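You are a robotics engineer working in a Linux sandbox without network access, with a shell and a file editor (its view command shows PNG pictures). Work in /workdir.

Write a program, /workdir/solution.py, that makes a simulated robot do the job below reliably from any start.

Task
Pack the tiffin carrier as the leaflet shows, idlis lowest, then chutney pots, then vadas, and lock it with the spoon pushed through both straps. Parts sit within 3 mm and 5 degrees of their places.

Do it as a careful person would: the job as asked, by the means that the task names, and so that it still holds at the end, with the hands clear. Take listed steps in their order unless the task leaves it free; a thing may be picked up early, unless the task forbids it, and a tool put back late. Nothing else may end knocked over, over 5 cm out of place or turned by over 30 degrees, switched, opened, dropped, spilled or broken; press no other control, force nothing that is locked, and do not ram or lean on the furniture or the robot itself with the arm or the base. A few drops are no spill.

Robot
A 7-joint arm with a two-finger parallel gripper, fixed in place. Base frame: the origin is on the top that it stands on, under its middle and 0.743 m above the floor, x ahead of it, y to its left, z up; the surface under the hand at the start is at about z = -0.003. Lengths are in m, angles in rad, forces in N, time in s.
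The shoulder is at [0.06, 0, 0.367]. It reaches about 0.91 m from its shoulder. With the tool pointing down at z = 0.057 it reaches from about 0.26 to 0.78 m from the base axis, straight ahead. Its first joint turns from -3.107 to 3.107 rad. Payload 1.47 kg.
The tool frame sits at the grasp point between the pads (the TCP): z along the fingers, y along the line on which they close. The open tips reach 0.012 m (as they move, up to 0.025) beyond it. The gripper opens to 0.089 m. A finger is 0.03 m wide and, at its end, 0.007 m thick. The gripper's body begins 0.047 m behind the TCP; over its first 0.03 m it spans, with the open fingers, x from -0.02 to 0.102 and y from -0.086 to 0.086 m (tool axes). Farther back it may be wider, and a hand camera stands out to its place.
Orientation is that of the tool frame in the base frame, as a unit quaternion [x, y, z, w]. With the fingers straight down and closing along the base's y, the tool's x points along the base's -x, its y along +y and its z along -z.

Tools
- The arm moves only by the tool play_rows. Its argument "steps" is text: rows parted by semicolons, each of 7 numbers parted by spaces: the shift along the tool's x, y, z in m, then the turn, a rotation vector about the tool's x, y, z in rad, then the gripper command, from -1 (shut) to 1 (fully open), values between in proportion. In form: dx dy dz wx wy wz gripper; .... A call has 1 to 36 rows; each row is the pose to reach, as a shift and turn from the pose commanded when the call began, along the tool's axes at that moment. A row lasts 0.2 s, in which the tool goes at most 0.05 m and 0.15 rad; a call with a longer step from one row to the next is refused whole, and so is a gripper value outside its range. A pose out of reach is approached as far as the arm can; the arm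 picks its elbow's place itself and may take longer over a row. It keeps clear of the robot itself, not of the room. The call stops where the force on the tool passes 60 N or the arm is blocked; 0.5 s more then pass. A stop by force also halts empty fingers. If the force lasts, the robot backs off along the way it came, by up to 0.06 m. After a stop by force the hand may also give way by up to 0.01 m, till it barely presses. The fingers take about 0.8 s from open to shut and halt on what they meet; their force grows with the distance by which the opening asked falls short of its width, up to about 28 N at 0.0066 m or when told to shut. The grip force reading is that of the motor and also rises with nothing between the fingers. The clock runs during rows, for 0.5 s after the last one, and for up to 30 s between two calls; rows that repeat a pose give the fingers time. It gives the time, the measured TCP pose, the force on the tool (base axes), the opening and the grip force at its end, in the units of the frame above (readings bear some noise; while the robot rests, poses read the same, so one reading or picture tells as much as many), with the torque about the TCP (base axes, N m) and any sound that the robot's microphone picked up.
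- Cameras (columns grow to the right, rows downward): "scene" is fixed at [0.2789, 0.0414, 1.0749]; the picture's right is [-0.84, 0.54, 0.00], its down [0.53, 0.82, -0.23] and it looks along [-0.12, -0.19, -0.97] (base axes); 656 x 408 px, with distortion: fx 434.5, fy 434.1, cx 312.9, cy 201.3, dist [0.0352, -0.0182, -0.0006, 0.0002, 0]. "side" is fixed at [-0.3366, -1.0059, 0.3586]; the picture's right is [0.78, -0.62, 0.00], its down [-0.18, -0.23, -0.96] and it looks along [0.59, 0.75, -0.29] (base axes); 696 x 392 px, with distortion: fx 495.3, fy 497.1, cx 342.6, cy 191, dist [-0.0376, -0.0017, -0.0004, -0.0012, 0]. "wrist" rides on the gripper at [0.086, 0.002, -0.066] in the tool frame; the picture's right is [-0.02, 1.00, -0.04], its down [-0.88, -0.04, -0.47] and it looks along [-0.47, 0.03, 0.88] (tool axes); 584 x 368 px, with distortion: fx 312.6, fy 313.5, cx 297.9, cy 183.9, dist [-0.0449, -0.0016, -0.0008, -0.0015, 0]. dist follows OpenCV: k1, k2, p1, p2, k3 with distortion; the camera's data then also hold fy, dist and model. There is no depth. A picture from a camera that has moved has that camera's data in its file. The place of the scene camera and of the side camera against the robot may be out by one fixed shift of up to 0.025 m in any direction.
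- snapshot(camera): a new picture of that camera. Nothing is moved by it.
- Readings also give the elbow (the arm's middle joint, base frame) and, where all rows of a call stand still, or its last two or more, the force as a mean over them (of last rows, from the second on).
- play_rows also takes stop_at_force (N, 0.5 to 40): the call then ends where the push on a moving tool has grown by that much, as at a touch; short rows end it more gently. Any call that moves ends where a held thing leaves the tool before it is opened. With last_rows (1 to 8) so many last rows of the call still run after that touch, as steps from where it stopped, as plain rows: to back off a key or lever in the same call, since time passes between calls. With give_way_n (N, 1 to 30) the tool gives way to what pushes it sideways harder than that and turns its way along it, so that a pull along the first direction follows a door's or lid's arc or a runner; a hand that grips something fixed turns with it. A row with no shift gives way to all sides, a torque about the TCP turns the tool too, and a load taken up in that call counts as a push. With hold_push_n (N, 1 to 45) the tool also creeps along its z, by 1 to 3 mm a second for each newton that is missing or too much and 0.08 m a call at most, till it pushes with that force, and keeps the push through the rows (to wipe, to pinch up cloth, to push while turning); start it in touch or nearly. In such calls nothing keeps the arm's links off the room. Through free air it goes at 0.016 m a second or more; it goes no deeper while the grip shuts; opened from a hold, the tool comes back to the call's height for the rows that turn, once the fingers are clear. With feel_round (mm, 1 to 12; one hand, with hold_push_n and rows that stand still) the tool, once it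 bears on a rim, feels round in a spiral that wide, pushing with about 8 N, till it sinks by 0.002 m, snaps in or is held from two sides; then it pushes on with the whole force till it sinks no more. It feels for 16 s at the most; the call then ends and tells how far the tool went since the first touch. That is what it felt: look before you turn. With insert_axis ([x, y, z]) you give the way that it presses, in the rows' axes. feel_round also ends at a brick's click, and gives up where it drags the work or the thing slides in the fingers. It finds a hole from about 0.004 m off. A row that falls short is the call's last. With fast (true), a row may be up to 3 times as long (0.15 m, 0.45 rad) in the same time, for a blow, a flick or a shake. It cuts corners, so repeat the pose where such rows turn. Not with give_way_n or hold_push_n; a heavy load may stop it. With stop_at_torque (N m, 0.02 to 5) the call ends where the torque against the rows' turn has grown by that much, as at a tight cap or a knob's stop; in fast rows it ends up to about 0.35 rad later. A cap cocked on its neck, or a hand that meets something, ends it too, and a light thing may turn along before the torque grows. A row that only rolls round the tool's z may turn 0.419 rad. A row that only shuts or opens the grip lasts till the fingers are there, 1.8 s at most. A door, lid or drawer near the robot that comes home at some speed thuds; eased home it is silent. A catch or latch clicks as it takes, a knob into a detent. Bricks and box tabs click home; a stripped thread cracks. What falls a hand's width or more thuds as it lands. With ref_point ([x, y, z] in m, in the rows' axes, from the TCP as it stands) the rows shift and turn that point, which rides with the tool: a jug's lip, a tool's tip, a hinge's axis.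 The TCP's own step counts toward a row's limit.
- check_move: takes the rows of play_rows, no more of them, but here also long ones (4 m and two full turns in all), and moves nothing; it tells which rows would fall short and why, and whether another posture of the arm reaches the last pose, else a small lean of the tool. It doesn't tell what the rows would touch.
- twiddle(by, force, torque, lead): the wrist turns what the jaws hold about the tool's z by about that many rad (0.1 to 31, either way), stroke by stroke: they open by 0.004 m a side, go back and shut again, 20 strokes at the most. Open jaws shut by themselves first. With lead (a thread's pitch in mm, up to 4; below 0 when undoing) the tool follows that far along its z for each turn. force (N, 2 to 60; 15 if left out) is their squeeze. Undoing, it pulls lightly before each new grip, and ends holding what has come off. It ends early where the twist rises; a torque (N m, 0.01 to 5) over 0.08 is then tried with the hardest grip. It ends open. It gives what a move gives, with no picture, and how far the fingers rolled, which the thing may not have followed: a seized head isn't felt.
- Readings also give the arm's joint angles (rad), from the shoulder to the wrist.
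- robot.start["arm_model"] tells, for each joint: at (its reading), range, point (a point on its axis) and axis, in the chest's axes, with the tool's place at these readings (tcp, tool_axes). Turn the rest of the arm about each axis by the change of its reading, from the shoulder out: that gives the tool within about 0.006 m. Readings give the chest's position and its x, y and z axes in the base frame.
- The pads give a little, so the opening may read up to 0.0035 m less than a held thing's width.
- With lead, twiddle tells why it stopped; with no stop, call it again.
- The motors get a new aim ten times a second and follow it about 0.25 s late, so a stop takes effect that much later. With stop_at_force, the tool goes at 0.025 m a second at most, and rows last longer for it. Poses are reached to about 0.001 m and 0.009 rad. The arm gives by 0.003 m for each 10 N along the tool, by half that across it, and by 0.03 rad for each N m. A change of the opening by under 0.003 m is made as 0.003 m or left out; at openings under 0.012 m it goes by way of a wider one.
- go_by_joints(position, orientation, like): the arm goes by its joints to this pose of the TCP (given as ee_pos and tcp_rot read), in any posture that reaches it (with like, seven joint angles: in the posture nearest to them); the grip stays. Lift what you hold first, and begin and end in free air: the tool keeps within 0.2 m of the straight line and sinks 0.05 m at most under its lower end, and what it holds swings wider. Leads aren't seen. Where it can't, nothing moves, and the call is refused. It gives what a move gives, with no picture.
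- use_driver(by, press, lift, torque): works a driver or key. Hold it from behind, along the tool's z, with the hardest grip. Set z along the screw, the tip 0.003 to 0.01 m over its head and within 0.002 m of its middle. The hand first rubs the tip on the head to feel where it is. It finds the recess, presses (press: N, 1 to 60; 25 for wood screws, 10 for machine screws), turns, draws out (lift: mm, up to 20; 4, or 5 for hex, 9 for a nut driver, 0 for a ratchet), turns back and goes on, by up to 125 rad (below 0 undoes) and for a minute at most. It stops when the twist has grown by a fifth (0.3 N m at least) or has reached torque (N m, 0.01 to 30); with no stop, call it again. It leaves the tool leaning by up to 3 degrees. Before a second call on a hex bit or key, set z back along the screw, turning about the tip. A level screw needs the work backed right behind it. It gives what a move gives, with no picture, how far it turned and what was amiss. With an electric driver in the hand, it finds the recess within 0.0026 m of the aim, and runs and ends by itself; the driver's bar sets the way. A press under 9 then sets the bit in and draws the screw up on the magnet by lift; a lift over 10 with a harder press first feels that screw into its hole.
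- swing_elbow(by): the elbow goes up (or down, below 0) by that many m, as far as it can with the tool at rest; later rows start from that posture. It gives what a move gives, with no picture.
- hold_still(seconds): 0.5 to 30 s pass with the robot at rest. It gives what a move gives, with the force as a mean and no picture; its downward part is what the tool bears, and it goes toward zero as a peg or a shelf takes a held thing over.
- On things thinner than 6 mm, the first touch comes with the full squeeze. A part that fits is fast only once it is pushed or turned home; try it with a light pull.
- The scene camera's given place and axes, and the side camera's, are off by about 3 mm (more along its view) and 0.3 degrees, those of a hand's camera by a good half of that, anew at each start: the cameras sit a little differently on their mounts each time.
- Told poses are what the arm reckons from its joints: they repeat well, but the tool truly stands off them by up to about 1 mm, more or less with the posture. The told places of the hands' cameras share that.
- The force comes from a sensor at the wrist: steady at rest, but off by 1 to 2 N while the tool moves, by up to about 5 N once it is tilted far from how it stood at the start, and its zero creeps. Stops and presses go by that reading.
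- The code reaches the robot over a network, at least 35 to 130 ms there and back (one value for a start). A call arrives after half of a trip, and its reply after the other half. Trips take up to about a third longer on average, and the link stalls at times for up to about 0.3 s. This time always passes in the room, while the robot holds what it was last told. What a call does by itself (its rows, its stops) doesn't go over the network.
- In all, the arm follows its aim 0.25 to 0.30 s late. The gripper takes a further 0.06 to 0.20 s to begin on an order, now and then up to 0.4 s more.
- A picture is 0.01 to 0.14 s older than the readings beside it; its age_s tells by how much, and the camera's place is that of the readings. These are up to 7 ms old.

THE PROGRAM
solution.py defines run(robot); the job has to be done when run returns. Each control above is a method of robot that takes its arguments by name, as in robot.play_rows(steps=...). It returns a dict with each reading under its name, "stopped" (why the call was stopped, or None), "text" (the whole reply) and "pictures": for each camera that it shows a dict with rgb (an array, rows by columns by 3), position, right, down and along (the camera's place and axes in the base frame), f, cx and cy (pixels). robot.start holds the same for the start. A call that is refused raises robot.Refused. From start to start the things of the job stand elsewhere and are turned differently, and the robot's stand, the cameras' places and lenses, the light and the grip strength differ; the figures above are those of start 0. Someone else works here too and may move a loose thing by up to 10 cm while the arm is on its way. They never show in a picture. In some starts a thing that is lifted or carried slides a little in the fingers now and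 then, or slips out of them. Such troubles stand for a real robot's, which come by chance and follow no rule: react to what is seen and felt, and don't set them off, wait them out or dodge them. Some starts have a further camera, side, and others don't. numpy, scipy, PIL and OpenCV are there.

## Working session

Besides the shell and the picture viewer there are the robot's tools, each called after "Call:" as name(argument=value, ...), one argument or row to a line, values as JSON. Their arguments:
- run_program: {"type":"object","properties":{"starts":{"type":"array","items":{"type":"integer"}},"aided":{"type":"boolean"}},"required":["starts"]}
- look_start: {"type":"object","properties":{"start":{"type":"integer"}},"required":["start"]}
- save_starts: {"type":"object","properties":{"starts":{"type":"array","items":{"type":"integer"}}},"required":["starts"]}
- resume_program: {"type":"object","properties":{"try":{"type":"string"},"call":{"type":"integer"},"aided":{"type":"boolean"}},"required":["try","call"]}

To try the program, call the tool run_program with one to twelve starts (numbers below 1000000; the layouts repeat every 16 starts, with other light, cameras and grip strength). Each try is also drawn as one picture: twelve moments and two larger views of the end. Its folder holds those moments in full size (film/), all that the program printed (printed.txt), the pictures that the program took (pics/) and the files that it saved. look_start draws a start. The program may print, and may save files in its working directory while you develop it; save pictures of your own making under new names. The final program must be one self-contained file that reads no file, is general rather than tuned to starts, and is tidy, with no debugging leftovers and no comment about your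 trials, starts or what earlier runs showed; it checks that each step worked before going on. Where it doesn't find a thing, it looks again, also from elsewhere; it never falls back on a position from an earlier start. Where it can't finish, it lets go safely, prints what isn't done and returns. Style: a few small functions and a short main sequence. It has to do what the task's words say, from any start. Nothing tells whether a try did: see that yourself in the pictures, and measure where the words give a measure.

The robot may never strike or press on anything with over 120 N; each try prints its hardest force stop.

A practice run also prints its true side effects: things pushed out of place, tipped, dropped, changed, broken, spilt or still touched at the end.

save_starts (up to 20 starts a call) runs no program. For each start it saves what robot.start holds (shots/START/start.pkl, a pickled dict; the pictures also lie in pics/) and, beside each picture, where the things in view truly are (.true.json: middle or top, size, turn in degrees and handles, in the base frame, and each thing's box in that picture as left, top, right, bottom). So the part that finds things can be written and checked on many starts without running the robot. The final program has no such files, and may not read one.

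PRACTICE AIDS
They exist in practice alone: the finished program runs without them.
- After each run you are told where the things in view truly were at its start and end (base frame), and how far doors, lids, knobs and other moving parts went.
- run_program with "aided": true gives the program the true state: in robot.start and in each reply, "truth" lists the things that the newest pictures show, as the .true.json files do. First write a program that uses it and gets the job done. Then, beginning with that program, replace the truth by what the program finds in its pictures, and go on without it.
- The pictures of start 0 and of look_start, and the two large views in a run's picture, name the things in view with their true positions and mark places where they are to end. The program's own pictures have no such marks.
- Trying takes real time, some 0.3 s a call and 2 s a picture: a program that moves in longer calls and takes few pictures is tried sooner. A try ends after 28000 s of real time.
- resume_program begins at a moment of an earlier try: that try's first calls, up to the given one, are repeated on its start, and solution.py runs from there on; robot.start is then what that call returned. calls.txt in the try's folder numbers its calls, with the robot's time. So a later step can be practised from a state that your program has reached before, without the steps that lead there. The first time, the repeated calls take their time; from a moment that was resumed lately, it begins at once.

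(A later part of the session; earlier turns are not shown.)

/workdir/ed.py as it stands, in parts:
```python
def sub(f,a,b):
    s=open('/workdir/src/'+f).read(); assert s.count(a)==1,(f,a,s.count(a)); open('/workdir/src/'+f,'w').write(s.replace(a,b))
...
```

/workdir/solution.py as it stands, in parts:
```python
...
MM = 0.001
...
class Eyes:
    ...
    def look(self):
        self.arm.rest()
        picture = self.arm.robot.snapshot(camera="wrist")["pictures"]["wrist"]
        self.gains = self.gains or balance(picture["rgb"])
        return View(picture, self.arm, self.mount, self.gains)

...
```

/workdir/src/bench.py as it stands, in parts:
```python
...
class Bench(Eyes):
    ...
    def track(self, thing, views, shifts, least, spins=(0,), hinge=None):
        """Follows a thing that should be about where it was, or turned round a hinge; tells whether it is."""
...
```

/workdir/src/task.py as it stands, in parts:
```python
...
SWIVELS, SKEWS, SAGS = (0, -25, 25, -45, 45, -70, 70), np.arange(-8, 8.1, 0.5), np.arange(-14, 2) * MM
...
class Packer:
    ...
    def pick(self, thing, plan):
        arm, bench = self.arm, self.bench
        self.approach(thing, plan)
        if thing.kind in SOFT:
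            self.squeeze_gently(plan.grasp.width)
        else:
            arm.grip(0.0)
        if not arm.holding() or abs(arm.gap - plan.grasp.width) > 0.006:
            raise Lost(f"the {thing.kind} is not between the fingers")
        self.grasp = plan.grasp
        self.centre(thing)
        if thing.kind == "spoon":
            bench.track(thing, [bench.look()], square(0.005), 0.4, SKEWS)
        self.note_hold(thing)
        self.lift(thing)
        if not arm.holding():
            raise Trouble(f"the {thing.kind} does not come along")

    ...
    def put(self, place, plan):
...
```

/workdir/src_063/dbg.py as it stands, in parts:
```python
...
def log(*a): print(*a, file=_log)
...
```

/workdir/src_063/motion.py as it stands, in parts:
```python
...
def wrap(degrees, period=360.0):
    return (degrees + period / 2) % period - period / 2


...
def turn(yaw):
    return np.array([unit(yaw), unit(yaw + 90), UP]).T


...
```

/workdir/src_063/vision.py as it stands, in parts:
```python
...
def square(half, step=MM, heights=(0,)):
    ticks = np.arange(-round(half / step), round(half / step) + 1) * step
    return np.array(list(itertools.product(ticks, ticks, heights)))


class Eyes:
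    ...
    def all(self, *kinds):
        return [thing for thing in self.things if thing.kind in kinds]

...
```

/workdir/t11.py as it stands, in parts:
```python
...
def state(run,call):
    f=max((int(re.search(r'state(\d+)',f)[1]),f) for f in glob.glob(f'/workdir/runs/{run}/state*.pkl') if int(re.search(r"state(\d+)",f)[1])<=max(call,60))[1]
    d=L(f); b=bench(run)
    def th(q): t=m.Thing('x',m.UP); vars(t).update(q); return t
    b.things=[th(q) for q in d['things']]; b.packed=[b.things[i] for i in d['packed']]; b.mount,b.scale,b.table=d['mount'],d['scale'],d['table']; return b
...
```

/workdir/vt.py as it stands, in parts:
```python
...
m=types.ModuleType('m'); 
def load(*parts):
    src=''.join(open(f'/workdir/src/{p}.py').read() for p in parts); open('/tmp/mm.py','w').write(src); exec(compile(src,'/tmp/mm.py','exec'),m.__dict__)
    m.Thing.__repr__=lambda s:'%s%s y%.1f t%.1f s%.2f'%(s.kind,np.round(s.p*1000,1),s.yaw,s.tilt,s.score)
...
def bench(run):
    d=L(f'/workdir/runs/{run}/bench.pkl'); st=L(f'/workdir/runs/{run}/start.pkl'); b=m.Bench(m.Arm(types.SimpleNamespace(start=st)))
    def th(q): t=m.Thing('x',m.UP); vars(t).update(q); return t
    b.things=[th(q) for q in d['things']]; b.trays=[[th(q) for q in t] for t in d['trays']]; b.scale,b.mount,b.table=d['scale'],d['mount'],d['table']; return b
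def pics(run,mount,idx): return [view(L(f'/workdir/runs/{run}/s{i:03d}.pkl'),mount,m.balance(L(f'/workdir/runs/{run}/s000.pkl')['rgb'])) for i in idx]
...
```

```bash
cd /workdir && cat > /tmp/m.py <<'E'
import pickle,numpy as np,cv2
def im(d,s):
    p=pickle.load(open(f'/workdir/runs/{d}/{s}.pkl','rb'))
    p=p if 'rgb' in p else p['pictures']['wrist'] if isinstance(p,dict) else p[0]
    return p['rgb']
rows=[]
for d,k in (('064_start249',100),('064_start242',99),('051_start131',96)):
    rows.append(np.hstack([cv2.resize(im(d,'s%03d'%j)[60:368,140:460],None,fx=1.5,fy=1.5,interpolation=cv2.INTER_CUBIC) for j in (k-1,k,k+1)]))
cv2.imwrite('/tmp/m.png',np.vstack(rows)[...,::-1])
E
python3 /tmp/m.py && echo ok
```

```text
ok
```

View /tmp/m.png

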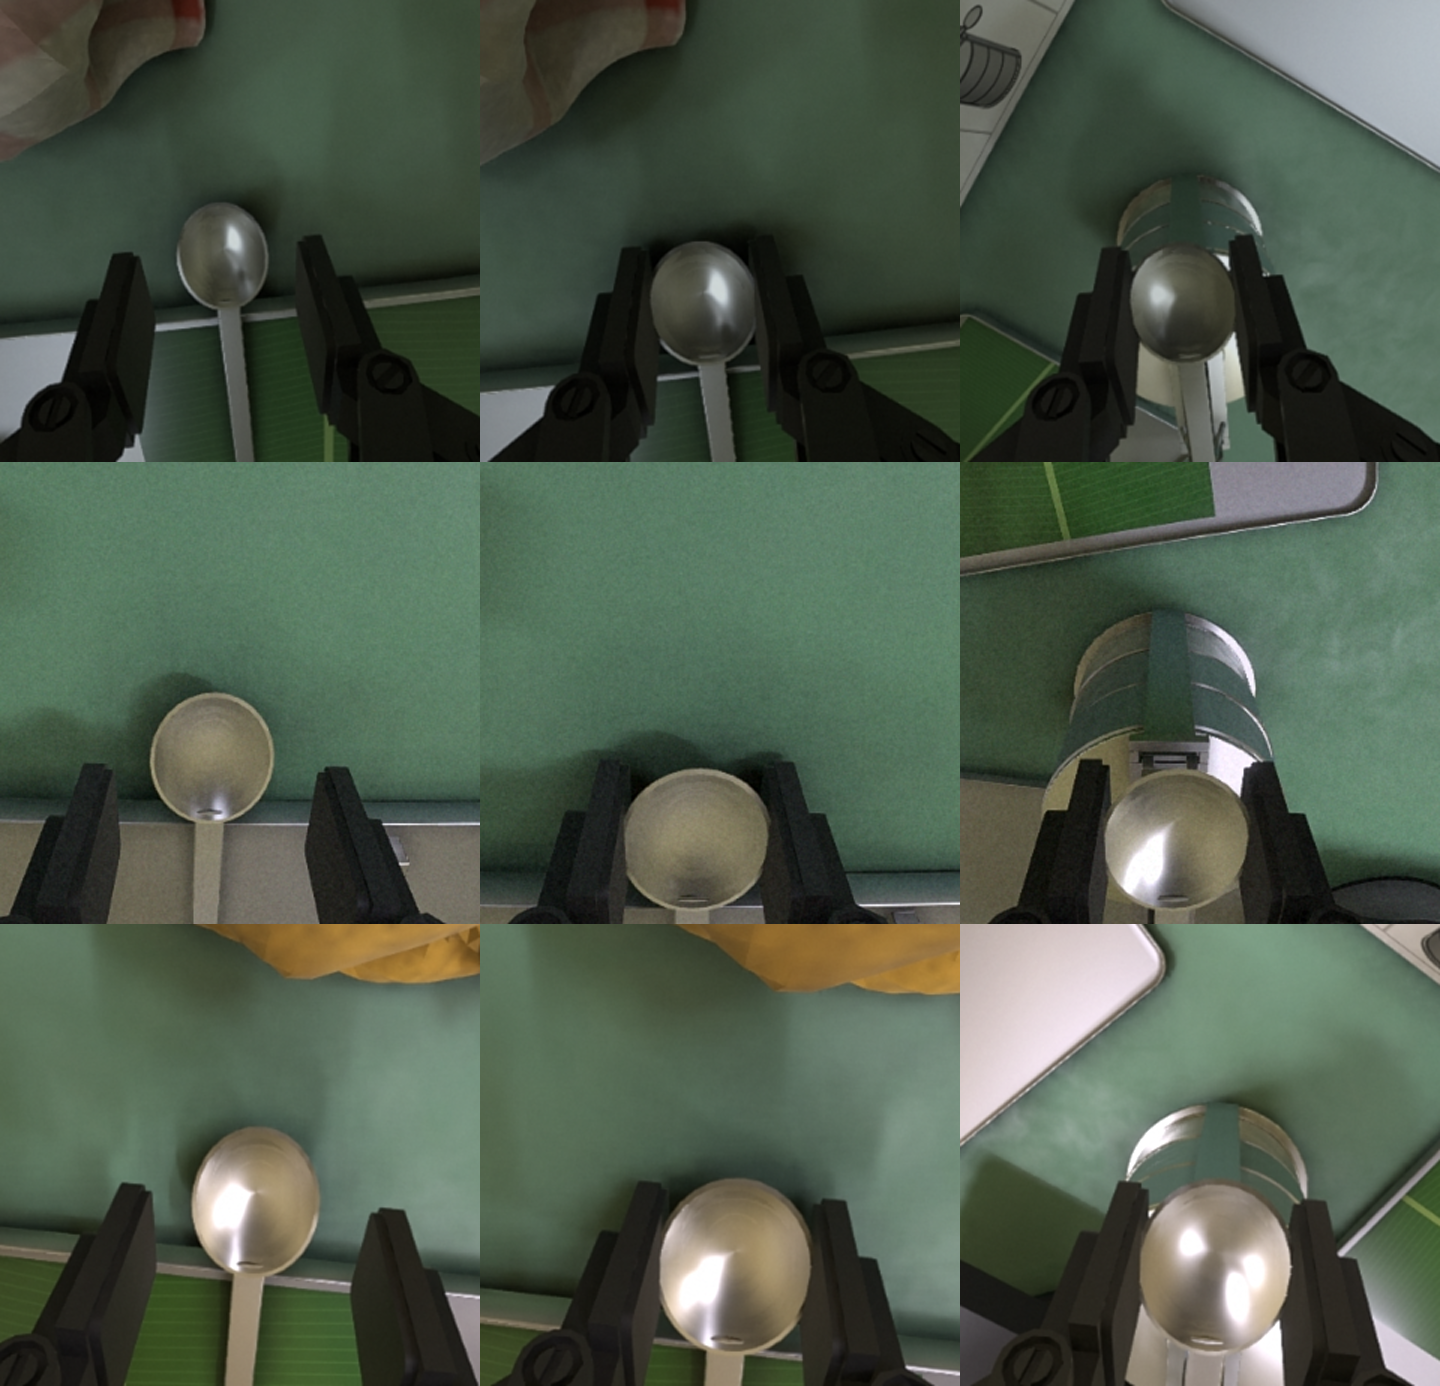

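```bash
cd /workdir && cat t84.py; cat src/dbg.py src/exp.py; sed -n '/^class View/,/^class Thing/p' src/vision.py | head -70; sed -n '/def fit(/,/^    def [a-z_]*(.*never/p' src/vision.py | head -50
```

```text
from t11 import *
D=m.square(.004,.0005); pen=.08*m.ramp(m.span(D),0,.007); far=m.span(D)>.002; M=[]
for d in sorted(glob.glob('/workdir/runs/05[46]*')+glob.glob('/workdir/runs/060*'))[int(sys.argv[1])::2]:
    run=d.split('/')[-1]; Ls=open(d+'/log.txt').read().split('\n'); n=0
    for i,l in enumerate(Ls):
        if ' snap ' in l: k=int(l.split()[-1][1:])
        if l.startswith('PLAN'): kind=l.split()[1].split('[')[0]; n=0
        g=re.match(r'track frame\[(.*?)\] y(\S+) .* \+0$',l)
        if not g or k<13: continue
        n+=1
        if n>1 or kind in('idli','pot'): continue
        c=L(f'{d}/s{k:03d}.pkl'); b=state(run,c['call']); v=pics(run,b.mount,[k])[0]; f=b.frame; f.p=np.array(g[1].split(),float)/1000
        S=[]
        for by in (-2,-1,0,1,2): f.axes=m.turn(float(g[2])+by); S.append(b.match(f,[v],D)-pen-abs(by)/100)
        S=np.max(S,0); M.append(S[~far].max()-S[far].max())
        if M[-1]<.05: print(run,k,kind,'%.2f'%M[-1],flush=True)
print(len(M),np.percentile(M,[0,1,5,50]))


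import pickle, time, traceback
LIMIT = 99
import warnings; warnings.simplefilter("error", RuntimeWarning)
_log = open('log.txt', 'w', buffering=1)
np.set_printoptions(precision=4, suppress=True, linewidth=200)
def log(*a): print(*a, file=_log)
class Spy:
    def __init__(s, r): s.r = r; s.start = r.start; s.Refused = r.Refused; s.n = 0; s.k = 0; s.last = r.start; s.truth = r.start.get('truth'); pickle.dump(dict(r.start), open('start.pkl', 'wb'))
    def __getattr__(s, name):
        def f(**kw):
            s.k += 1
            try: o = getattr(s.r, name)(**kw)
            except s.Refused as e:
                s.k -= 1; log('   #%d REFUSED' % s.k, name, e); raise
            if o.get('truth'): s.truth = o['truth']
            if name == 'snapshot':
                c = dict(o['pictures'][kw['camera']]); l = s.last
                c.update(ee=l['ee_pos'], rot=l['tcp_rot'], truth=o.get('truth'), q=l['joint angles'], gap=l['finger_gap'], cam=kw['camera'], call=s.k)
                pickle.dump(c, open('s%03d.pkl' % s.n, 'wb')); log('   #%d snap s%03d' % (s.k, s.n)); s.n += 1
            elif 'ee_pos' in o:
                s.last = o; A = Rotation.from_quat(o['tcp_rot']).as_matrix()
                log('   #%d' % s.k, name[:4], kw['steps'].count(';') + 1 if 'steps' in kw else '', *['%s=%s' % (k[:7], v) for k, v in kw.items() if k not in ('steps', 'seconds', 'like', 'position', 'orientation')], 't%.0f' % o['time_s'], np.round(np.array(o['ee_pos']) * 1000, 1),
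                    'y%.1f l%.1f r%.1f' % (wrap(heading(A[:, 1]) - 90), np.degrees(np.arctan2(A[2, 0], -A[2, 2])), np.degrees(A[2, 1])), 'F', o.get('mean force', o['force']), 'M', o['moment'], 'g%.1f/%.1f' % (o['finger_gap'] * 1000, o['finger_force']),
                    *(['q', np.round(o['joint angles'], 1)] if name != 'hold_still' else []), o['stopped'] or '', *[k for k in o if k.startswith(('out of', 'sound', 'hear'))], *[l for l in o['text'].split('\n') if 'thud' in l or 'click' in l])
            else: log('   #%d' % s.k, name, o['text'][:300])
            return o
        return f
_run = run
def run(robot):
    global SPY
    SPY = Spy(robot); t = time.process_time()
    try: _run(SPY)
    except Exception: log(traceback.format_exc()); print(traceback.format_exc()[-200:])
    log('cpu', time.process_time() - t)
Thing.__repr__ = lambda s: '%s%s y%.1f t%.1f s%.2f' % (s.kind, np.round(s.p * 1000, 1), s.yaw, s.tilt, s.score)
def true_of(t):
    c = [(np.array([*q['centre'][:2], q['foot_top_z'][0]]), q) for q in SPY.truth or [] if q['name'].split()[-1] == t.kind]
    if not c: return 'no truth'
    p, q = min(c, key=lambda c: np.linalg.norm(c[0] - t.p))
    return 'ERR %s tilt%s' % (np.round((t.p - p) * 1000, 1), q['tilt']) + (' dyaw%.1f' % wrap(t.yaw - q['yaw'], 180) if t.kind in ('frame', 'handle') else '')
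def report(b):
    SPY.truth = SPY.start.get('truth')
    for t in b.things: log('stock', t, true_of(t))
    log('scale', b.scale * 1000, [q['size'][2] / .175 for q in SPY.truth or [] if 'frame' in q['name']], 'table', b.table, 'mount', b.mount * 1000, [[round(r.score, 2) for r in t] for t in b.trays])
    pickle.dump(dict(things=[vars(t) for t in b.things], trays=[[vars(r) for r in t] for t in b.trays], scale=b.scale, mount=b.mount, table=b.table), open('bench.pkl', 'wb'))
def result(b, t, place, off):
    T = SPY.truth or []; f = [q for q in T if 'frame' in q['name']]; s = ''
    if f and t.kind != 'spoon':
        f = f[0]; yaw = b.frame.yaw + wrap(f['yaw'] - b.frame.yaw, 180); goal = np.array([*f['centre'][:2], f['foot_top_z'][0]]) + turn(yaw) @ place * f['size'][2] / 175
        c = [(np.array([*q['centre'][:2], q['foot_top_z'][0]]) - goal, q['tilt']) for q in T if q['name'].split()[-1] == t.kind]
        if c: d, tilt = min(c, key=lambda c: np.linalg.norm(c[0])); s = 'TRUE %s %.1f tilt%s' % (np.round(d * 1000, 1), np.linalg.norm(d) * 1000, tilt)
    log('AGAIN' if t in b.packed else 'RESULT', t.kind, 'seen', np.round(off * 1000, 1), '%.1f' % (np.linalg.norm(off) * 1000), s)
def save_state(k):
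    b = k.bench; log('STATE', SPY.k)
    pickle.dump(dict(things=[vars(t) for t in b.things], trays=[[vars(r) for r in t] for t in b.trays], scale=b.scale, mount=b.mount, table=b.table, packed=[b.things.index(t) for t in b.packed], hold=k.hold, grasp=k.grasp and tuple(k.grasp), offset=k.arm.offset, gains=b.gains, held=k.held and b.things.index(k.held), places={b.things.index(t): p for t, p in k.places.items()}, model=SPY.start.get('arm_model')), open('state%d.pkl' % SPY.k, 'wb'))
def load_state(robot, path):
    d = pickle.load(open('/workdir/runs/' + path, 'rb')); robot.start.setdefault('arm_model', d['model']); k = Packer(robot); b = k.bench
    def th(q): t = Thing('x', UP); vars(t).update(q); return t
    b.things = [th(q) for q in d['things']]; b.trays = [[th(q) for q in t] for t in d['trays']]; b.scale, b.mount, b.table = d['scale'], d['mount'], d['table']
    for i in d['packed']: b.load(b.things[i]) if hasattr(b, 'load') else b.packed.append(b.things[i])
    k.hold = d['hold']; k.grasp = d.get('grasp') and Grasp(*d['grasp']); k.arm.offset = d.get('offset', np.zeros(3)); b.gains = d.get('gains'); k.held = d['held'] and b.things[d['held']]; k.arm.opening = 0 if k.held else OPEN; k.places = {b.things[i]: p for i, p in d['places'].items()}; k.last_thing = None
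    return k
SAB = []
def sabotage(k):
    if SAB: k.amend_hold(np.zeros(3), np.array(SAB.pop(0), float)); log('SABOTAGE')
def run(robot):
    k = load_state(robot, '060_start195/state1103.pkl'); b = k.bench
    b.carrier.p, b.carrier.axes = b.frame.p, b.frame.axes
    k.pack('handle', 152 * UP)
    real, n = k.make_room, []
    k.make_room = lambda: n.append(1) or len(n) > 2 and real()
    k.pack('spoon', LOCKED)
class View:
    """A picture without its distortion, with maps of its edges by direction and of its colours."""

    def __init__(self, picture, arm, mount, gains):
        self.lens = np.array([[picture["f"], 0, picture["cx"]],
                              [0, picture.get("fy", picture["f"]), picture["cy"]], [0, 0, 1]])
        height, width = picture["rgb"].shape[:2]
        dist = np.array(picture.get("dist", np.zeros(5)), float)
        maps = cv2.initUndistortRectifyMap(self.lens, dist, None, self.lens, (width, height), cv2.CV_32FC1)
        rgb = cv2.remap(np.asarray(picture["rgb"], np.uint8), *maps, cv2.INTER_CUBIC, borderMode=cv2.BORDER_REPLICATE)
        self.rgb = cv2.GaussianBlur(rgb.astype(np.float32), (0, 0), 0.7)
        self.tone = np.sqrt(self.rgb + 10)
        u, _, v = np.linalg.svd([picture["right"], picture["down"], picture["along"]])
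        self.told = np.array(picture["position"]), u @ v
        self.tcp, self.tool = arm.p, arm.axes
        self.remount(mount)
        self.clear = np.pad(np.ones((height - 6, width - 6), np.uint8), 3)
        self.mask_hand(arm)
        self.maps = (np.concatenate([self.edge_maps(), self.colour_maps(gains)]) * 100).astype(np.int8)

    def remount(self, mount):
        """Corrects the told place and axes by a shift and a turn along the tool's axes."""
        self.p = self.told[0] + self.tool @ mount[:3]
        self.matrix = self.lens @ Rotation.from_rotvec(self.tool @ mount[3:]).apply(self.told[1])

    def project(self, points):
        q = (points - self.p) @ self.matrix.T
        return q[..., :2] / np.maximum(q[..., 2:], MM)

    def mask_hand(self, arm):
        for low, high in list(zip(*hand_boxes(arm.gap, arm.gap)))[:7]:
            corners = np.array(list(itertools.product(*zip(np.maximum(low, [-1, arm.gap / 2, -1]) - MM, high + MM))))
            for mirror in ([1, 1, 1], [1, -1, 1]):
                hull = cv2.convexHull(self.project(arm.p + corners * mirror @ self.tool.T).astype(np.int32))
                cv2.fillConvexPoly(self.clear, hull, 0)

    def edge_maps(self):
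        gx, gy = (cv2.Scharr(self.tone, cv2.CV_32F, i, 1 - i, scale=1 / 32) for i in (1, 0))
        a, b = (gx * gx - gy * gy).sum(2), (2 * gx * gy).sum(2)
        size = np.sqrt(np.hypot(a, b))
        ridge = size / np.hypot(cv2.dilate(size, np.ones((3, 3))), 2.5 * np.median(size) + 0.01)
        normal = np.arctan2(b, a) / 2
        fits = [np.sin(normal - np.float32(k * np.pi / BINS)) ** 2 for k in range(BINS)]
        return [ridge ** 2 * ((fit * fit) ** 2 - 0.27) / 0.73 for fit in fits]

    def colour_maps(self, gains):
        r, g, b = cv2.split((self.rgb + 10) * np.float32(gains))
        top, warm = np.maximum(np.maximum(r, g), b), (r - g) / (r + g)
        vivid = 1 - np.minimum(np.minimum(r, g), b) / top
        light = top / np.median(top)
        pale = ramp(vivid, 0.5, 0.35) * ramp(warm, -0.09, -0.04) * ramp(light, 0.5, 1.2)
        return [ramp(warm, 0.22, 0.36),
                ramp(warm, 0.08, 0.15) * ramp(warm, 0.48, 0.33) * ramp((g - b) / r, 0.03, 0.15),
                pale,
                ramp(light, 0.85, 0.6) * ramp(vivid, 0.4, 0.25),
                ramp(light, 0.55, 0.75),
                ramp(warm, -0.03, -0.07),
                ramp(r / cv2.dilate(r, np.ones((15, 15))), 0.85, 0.6) * ramp(warm, -0.15, 0),
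                ramp(cv2.erode(r, np.ones((25, 25))) / r, 0.9, 0.7) * pale]

    def cells(self, x, y):
        """Flat indices of pixels; those outside fall on the masked border."""
        height, width = self.clear.shape
        return np.clip(y + 0.5, 0, height - 1).astype(np.int32) * width + np.clip(x + 0.5, 0, width - 1).astype(np.int32)

    def shows(self, p, margin=0.0):
        x, y, z = self.matrix @ (p - self.p)
        height, width = self.clear.shape
        pad = 1.5 * margin * self.lens[0, 0]
        return z > 0.02 and -pad < x < width * z + pad and -pad < y < height * z + pad
    def fit(self, things, views, spread, reaches=(3, 2, 1.5), calibrate=False):
        """Fits things to the edges, and with calibrate the camera's mount and the scale, too.

        The spread tells how far they may shift (mm, level and up) and turn (degrees, tilt and yaw)."""
        own = np.repeat(np.r_[np.multiply(spread[:2], MM), np.radians(spread[2:])], [2, 1, 2, 1])
        shared = np.repeat([0.3 * MM, 0.02 * MM, 0.004, 0.05], [2, 1, 3, 1]) * calibrate
        spread = np.r_[shared, np.tile(own, len(things))] + 1e-8
        offset = np.zeros(len(spread))
        for reach in reaches:
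            rows = [np.zeros((0, len(spread) + 2))]
            for (k, thing), view in itertools.product(enumerate(things), views):
                points, way = self.outline(thing, view)
                if view.clear.take(view.cells(*view.project(points).T)).any():
                    errors, rates, weights = view.misfit(points, way, reach)
                    rows.append(np.c_[-rates @ view.tool, np.cross(rates, points - view.p) @ view.tool,
                                      ((points - thing.p) * rates).sum(1),
                                      np.kron(np.eye(len(things))[k], np.c_[rates, np.cross(points - thing.p, rates)]),
                                      errors, weights])
            rows = np.vstack(rows)
            step = robust_step(rows[:, :-2], rows[:, -2], rows[:, -1], offset, spread)
            offset += step
            for thing, own in zip(things, step[7:].reshape(-1, 6)):
                thing.put(thing.p + own[:3], Rotation.from_rotvec(own[3:]).as_matrix() @ thing.axes)
            if calibrate:
                self.mount, self.scale = self.mount + step[:6], self.scale * (1 + step[6])
                for view in views:
                    view.remount(self.mount)
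        for thing in things:
            thing.score = self.match(thing, views)[0]

    def fit_crease(self, thing, view, shifts):
        """Centres a pale thing on pale ground by the dark crease round it; tells whether there is one."""
        for other in self.all(thing.kind):
            shifts = shifts[(span(thing.p + shifts - other.p) > 0.02) | (other is thing)]
        (points, way), tone = self.outline(thing, view), view.tone.sum(2)
        pixels, normal = view.project(points + shifts[:, None]), way[:, ::-1] * [-1, 1]
        tones = np.array([sample(tone, pixels + k * normal) for k in np.linspace(-3.75, 3.75, 6)])
        share = ramp((tones[0] + tones[5]) / (tones[2] + tones[3]), 1, 1.01).mean(1)
        bends = np.diff(tones[1:5], 2, axis=0)
        best = np.argmax(share * np.sqrt(np.hypot(np.maximum(bends.mean(0), 0), 0.7 * (bends[1] - bends[0]))).sum(1))
        found = share[best] > 0.88
        thing.p = thing.p + found * shifts[best]
        log('crease %.2f' % share[best], thing, true_of(thing))  #DBG
        return found

    def search(self, kind, views, centre, radius, step=0.003, yaws=(0.0,), keep=1, apart=0.03):
        """The likeliest places, well apart, for a thing of this kind within a radius of the centre."""
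        shifts, found = square(min(radius, 15 * step), step), []
        for tile in centre + square(radius, 31 * step):
            showing = [view for view in views if view.shows(tile, 25 * step)]
```

```bash
cd /workdir && cat > t86.py <<'E'
from t11 import *
rows=[]
for d in sorted(glob.glob('/workdir/runs/05[146]*')+glob.glob('/workdir/runs/06[04]*'))[int(sys.argv[1])::2]:
    run=d.split('/')[-1]
    if '195' in run: continue
    for seg in open(d+'/log.txt').read().split('\nPLAN ')[1:]:
        if seg.startswith('spoon') and 'DROOP' in seg:
            pre=seg[:seg.index('DROOP')]
            T=re.findall(r'snap s(\d+)\n(?:track|LOST) spoon\[(.*?)\] y(\S+) t(\S+) s(\S+) by \[(.*?)\].*was(\S+)',pre)
            if len(T)<3: continue
            k=int(T[2][0]); c=L(f'{d}/s{k:03d}.pkl'); b=state(run,c['call']); v=pics(run,b.mount,[k])[0]; s=b.all('spoon')[0]
            p=(np.array(T[2][1].split(),float)-np.array(T[2][5].split(),float))/1000; A=m.turn(float(T[1][2])-s.yaw)@s.axes; y0=float(T[1][2]); o=[]
            for sh,sk in ((m.square(.004,.001,np.arange(-6,7,1.5)*.001),(0,)),(m.square(.004,.001,np.arange(-6,7,1.5)*.001),m.SKEWS)):
                s.put(p,A); b.track(s,[v],sh,0.4,sk); o.append('dy%.1f %s s%.2f'%(m.wrap(s.yaw-y0),np.round((s.p-p)@m.turn(y0)*1000,0),s.score))
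            old=float(T[2][2])-y0
            if max(abs(old),abs(m.wrap(s.yaw-y0)))>.55 or 'STOP' in seg: print(run[:3]+run[9:],'old%.1f s%s'%(old,T[2][4]),'|',' | '.join(o),'X%d'%seg.count('STOP'),flush=True)
E
(python3 t86.py 0 & python3 t86.py 1; wait) 2>&1 | sed 's/\. / /g; s/  */ /g'
```

```text
Traceback (most recent call last):
 File "/workdir/t86.py", line 13, in <module>
 for sh,sk in ((m.square(.004,.001,np.arange(-6,7,1.5)*.001),(0,)),(m.square(.004,.001,np.arange(-6,7,1.5)*.001),m.SKEWS)):
 ^^^^^^^
AttributeError: module 'm' has no attribute 'SKEWS'
Traceback (most recent call last):
 File "/workdir/t86.py", line 13, in <module>
 for sh,sk in ((m.square(.004,.001,np.arange(-6,7,1.5)*.001),(0,)),(m.square(.004,.001,np.arange(-6,7,1.5)*.001),m.SKEWS)):
 ^^^^^^^
AttributeError: module 'm' has no attribute 'SKEWS'
```

```bash
cd /workdir && sed -i 's/m.SKEWS/np.arange(-8,8.1,.5)/' t86.py && (python3 t86.py 0 & python3 t86.py 1; wait) 2>&1 | sed 's/\. / /g; s/  */ /g'
```

```text
051108 old0.1 s0.36 | dy0.9 [ 1 0 -2.] s0.52 | dy0.9 [ 1 0 -2.] s0.51 X0
051124 old0.6 s0.35 | dy0.1 [ 1 1 -2.] s0.45 | dy0.2 [ 1 1 -2.] s0.45 X0
051131 old-1.4 s0.38 | dy-0.2 [-1 -0 -3.] s0.47 | dy-0.2 [-1 -0 -3.] s0.47 X6
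054134 old0.1 s0.44 | dy0.6 [-1 0 2.] s0.54 | dy0.6 [-1 0 2.] s0.54 X0
054137 old0.7 s0.46 | dy-0.0 [-1 -0 -2.] s0.53 | dy0.0 [-1 -0 -2.] s0.53 X0
054145 old-0.7 s0.50 | dy-0.7 [1 0 2.] s0.59 | dy-0.7 [1 0 2.] s0.58 X0
054163 old0.3 s0.47 | dy0.2 [1 0 2.] s0.58 | dy0.2 [1 0 2.] s0.58 X13
056138 old0.0 s0.37 | dy0.1 [-2 -0 -2.] s0.45 | dy0.1 [-2 -0 -2.] s0.45 X1
056179 old-0.3 s0.49 | dy-0.3 [-0 -0 -0.] s0.47 | dy-0.3 [-0 -0 -0.] s0.47 X3
060151 old-0.3 s0.31 | dy-0.2 [-1 0 -2.] s0.42 | dy1.0 [-2 1 -2.] s0.36 X0
060152 old7.4 s0.37 | dy-0.0 [ 1 2 -0.] s0.28 | dy6.8 [-1 0 1.] s0.46 X2
060181 old0.6 s0.48 | dy0.6 [2 1 1.] s0.45 | dy0.6 [2 1 1.] s0.45 X4
064242 old-2.9 s0.43 | dy0.0 [ 1 -0 1.] s0.53 | dy-0.1 [ 1 -0 1.] s0.53 X8
064242 old-1.8 s0.39 | dy0.1 [ 1 -0 1.] s0.46 | dy-0.1 [ 1 -0 1.] s0.47 X3
060211 old-0.8 s0.45 | dy-0.1 [ 1 -0 2.] s0.59 | dy-0.1 [ 1 -0 2.] s0.59 X0
064244 old-0.6 s0.46 | dy-0.6 [ 1 -0 1.] s0.59 | dy-0.6 [ 0 -0 1.] s0.59 X0
064249 old-3.0 s0.38 | dy0.8 [-1 -0 -2.] s0.56 | dy0.8 [-1 -0 -2.] s0.56 X8
```

```bash
cd /workdir && cat > /tmp/e.py <<'E'
from ed import *
sub('task.py','bench.track(thing, [bench.look()], square(0.005), 0.4, SKEWS)','bench.track(thing, [bench.look()], square(0.004, MM, np.arange(-6, 7, 1.5) * MM), 0.4, SKEWS)')
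E
PYTHONPATH=. python3 /tmp/e.py; ./mkfinal && python3 lint.py solution.py; wc -l solution.py; cp -r src src_065; grep -n "#" solution.py | cut -c1-160; cat t81.py | head -20; python3 t81.py 064
```

```text
undefined set()
once ['run']
attrs never read set()
long fit 29
lines 1569 wide []
1569 solution.py
17:HAND, SENSOR = 0.247, 0.14  # from the TCP back to the wrist and to its force sensor
88:        [-12.5, i, t - 42, 12.5, g + 7.5, t], [-15.7, i, t - 42, 15.7, g + 7.5, t - 2],  # fingers
90:        [-8, 0, -70, 8, g + 20, t - 42], [-8, 0, -70, 8, g + 28, t - 49],  # links
92:        [-23, 0, -150, 23, 51, -47], [-29, 0, -150, 29, 38, -55], [-38, 0, -150, 38, 20, -90],  # body
93:        [-61, 0, -120, 0, 16, -83], [0, 0, -128, 85, 9, -85], [70, 0, -106, 115, 20, -58],  # box, stalk, camera
94:        [-42, 0, -330, 42, 28, -150], [-28, 0, -330, 28, 57, -152]])  # wrist
357:# Shapes are in nominal millimetres from the middle of a thing's foot; the true scale is measured.
358:# An edge is a set of rows: point, direction, the half widths of its rounding, and the side it is seen from.
441:TELLS = {  # the part to look for, its turns, the turns of the whole, the least score
741:        least *= min(ease, 1.12 - len(views) / 75)  # chance matches fade with more views
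977:FAINTER = {"spoon": 0.7, "pot": 0.7, "idli": 0.88}  # these show less plainly from close by
978:SOFT = {"idli": 42, "vada": 47.8}  # greatest widths
979:BITE = 6.3  # how far the fingertips reach past the widest part of soft food
985:SEATS = {  # the height over its seat to which a part is lowered, that under which it counts as in, the push it may meet
import glob,re,sys,numpy as np
for d in sorted(glob.glob(f'runs/{sys.argv[1]}*')):
    last=None; out=[]; k=0; plan=''
    for l in open(d+'/log.txt'):
        g=re.match(r'   #(\d+)',l)
        if g: k=int(g[1])
        if l.startswith(('PLAN','NUDGE')): plan=l.split('[')[0].replace('PLAN ','').replace('NUDGE ','>').strip()
        g=re.match(r'track frame\[(.*?)\] y(\S+)',l)
        if g:
            p=np.r_[np.array(g[1].split(),float)[:2],float(g[2])]
            if last is not None and (np.linalg.norm((p-last)[:2])>2.5 or abs((p-last)[2])>2.5): out.append('#%d %s %s'%(k,plan,np.round(p-last).astype(int)))
            last=p
    print(d[5:],*out,sep=' | ')
064_start240
064_start241
064_start242
064_start243 | #1410 spoon [ 0  0 25]
064_start244
064_start245
064_start246
064_start247
064_start248
064_start249
064_start250
064_start261 | #1086 spoon [ 0  0 26]
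```

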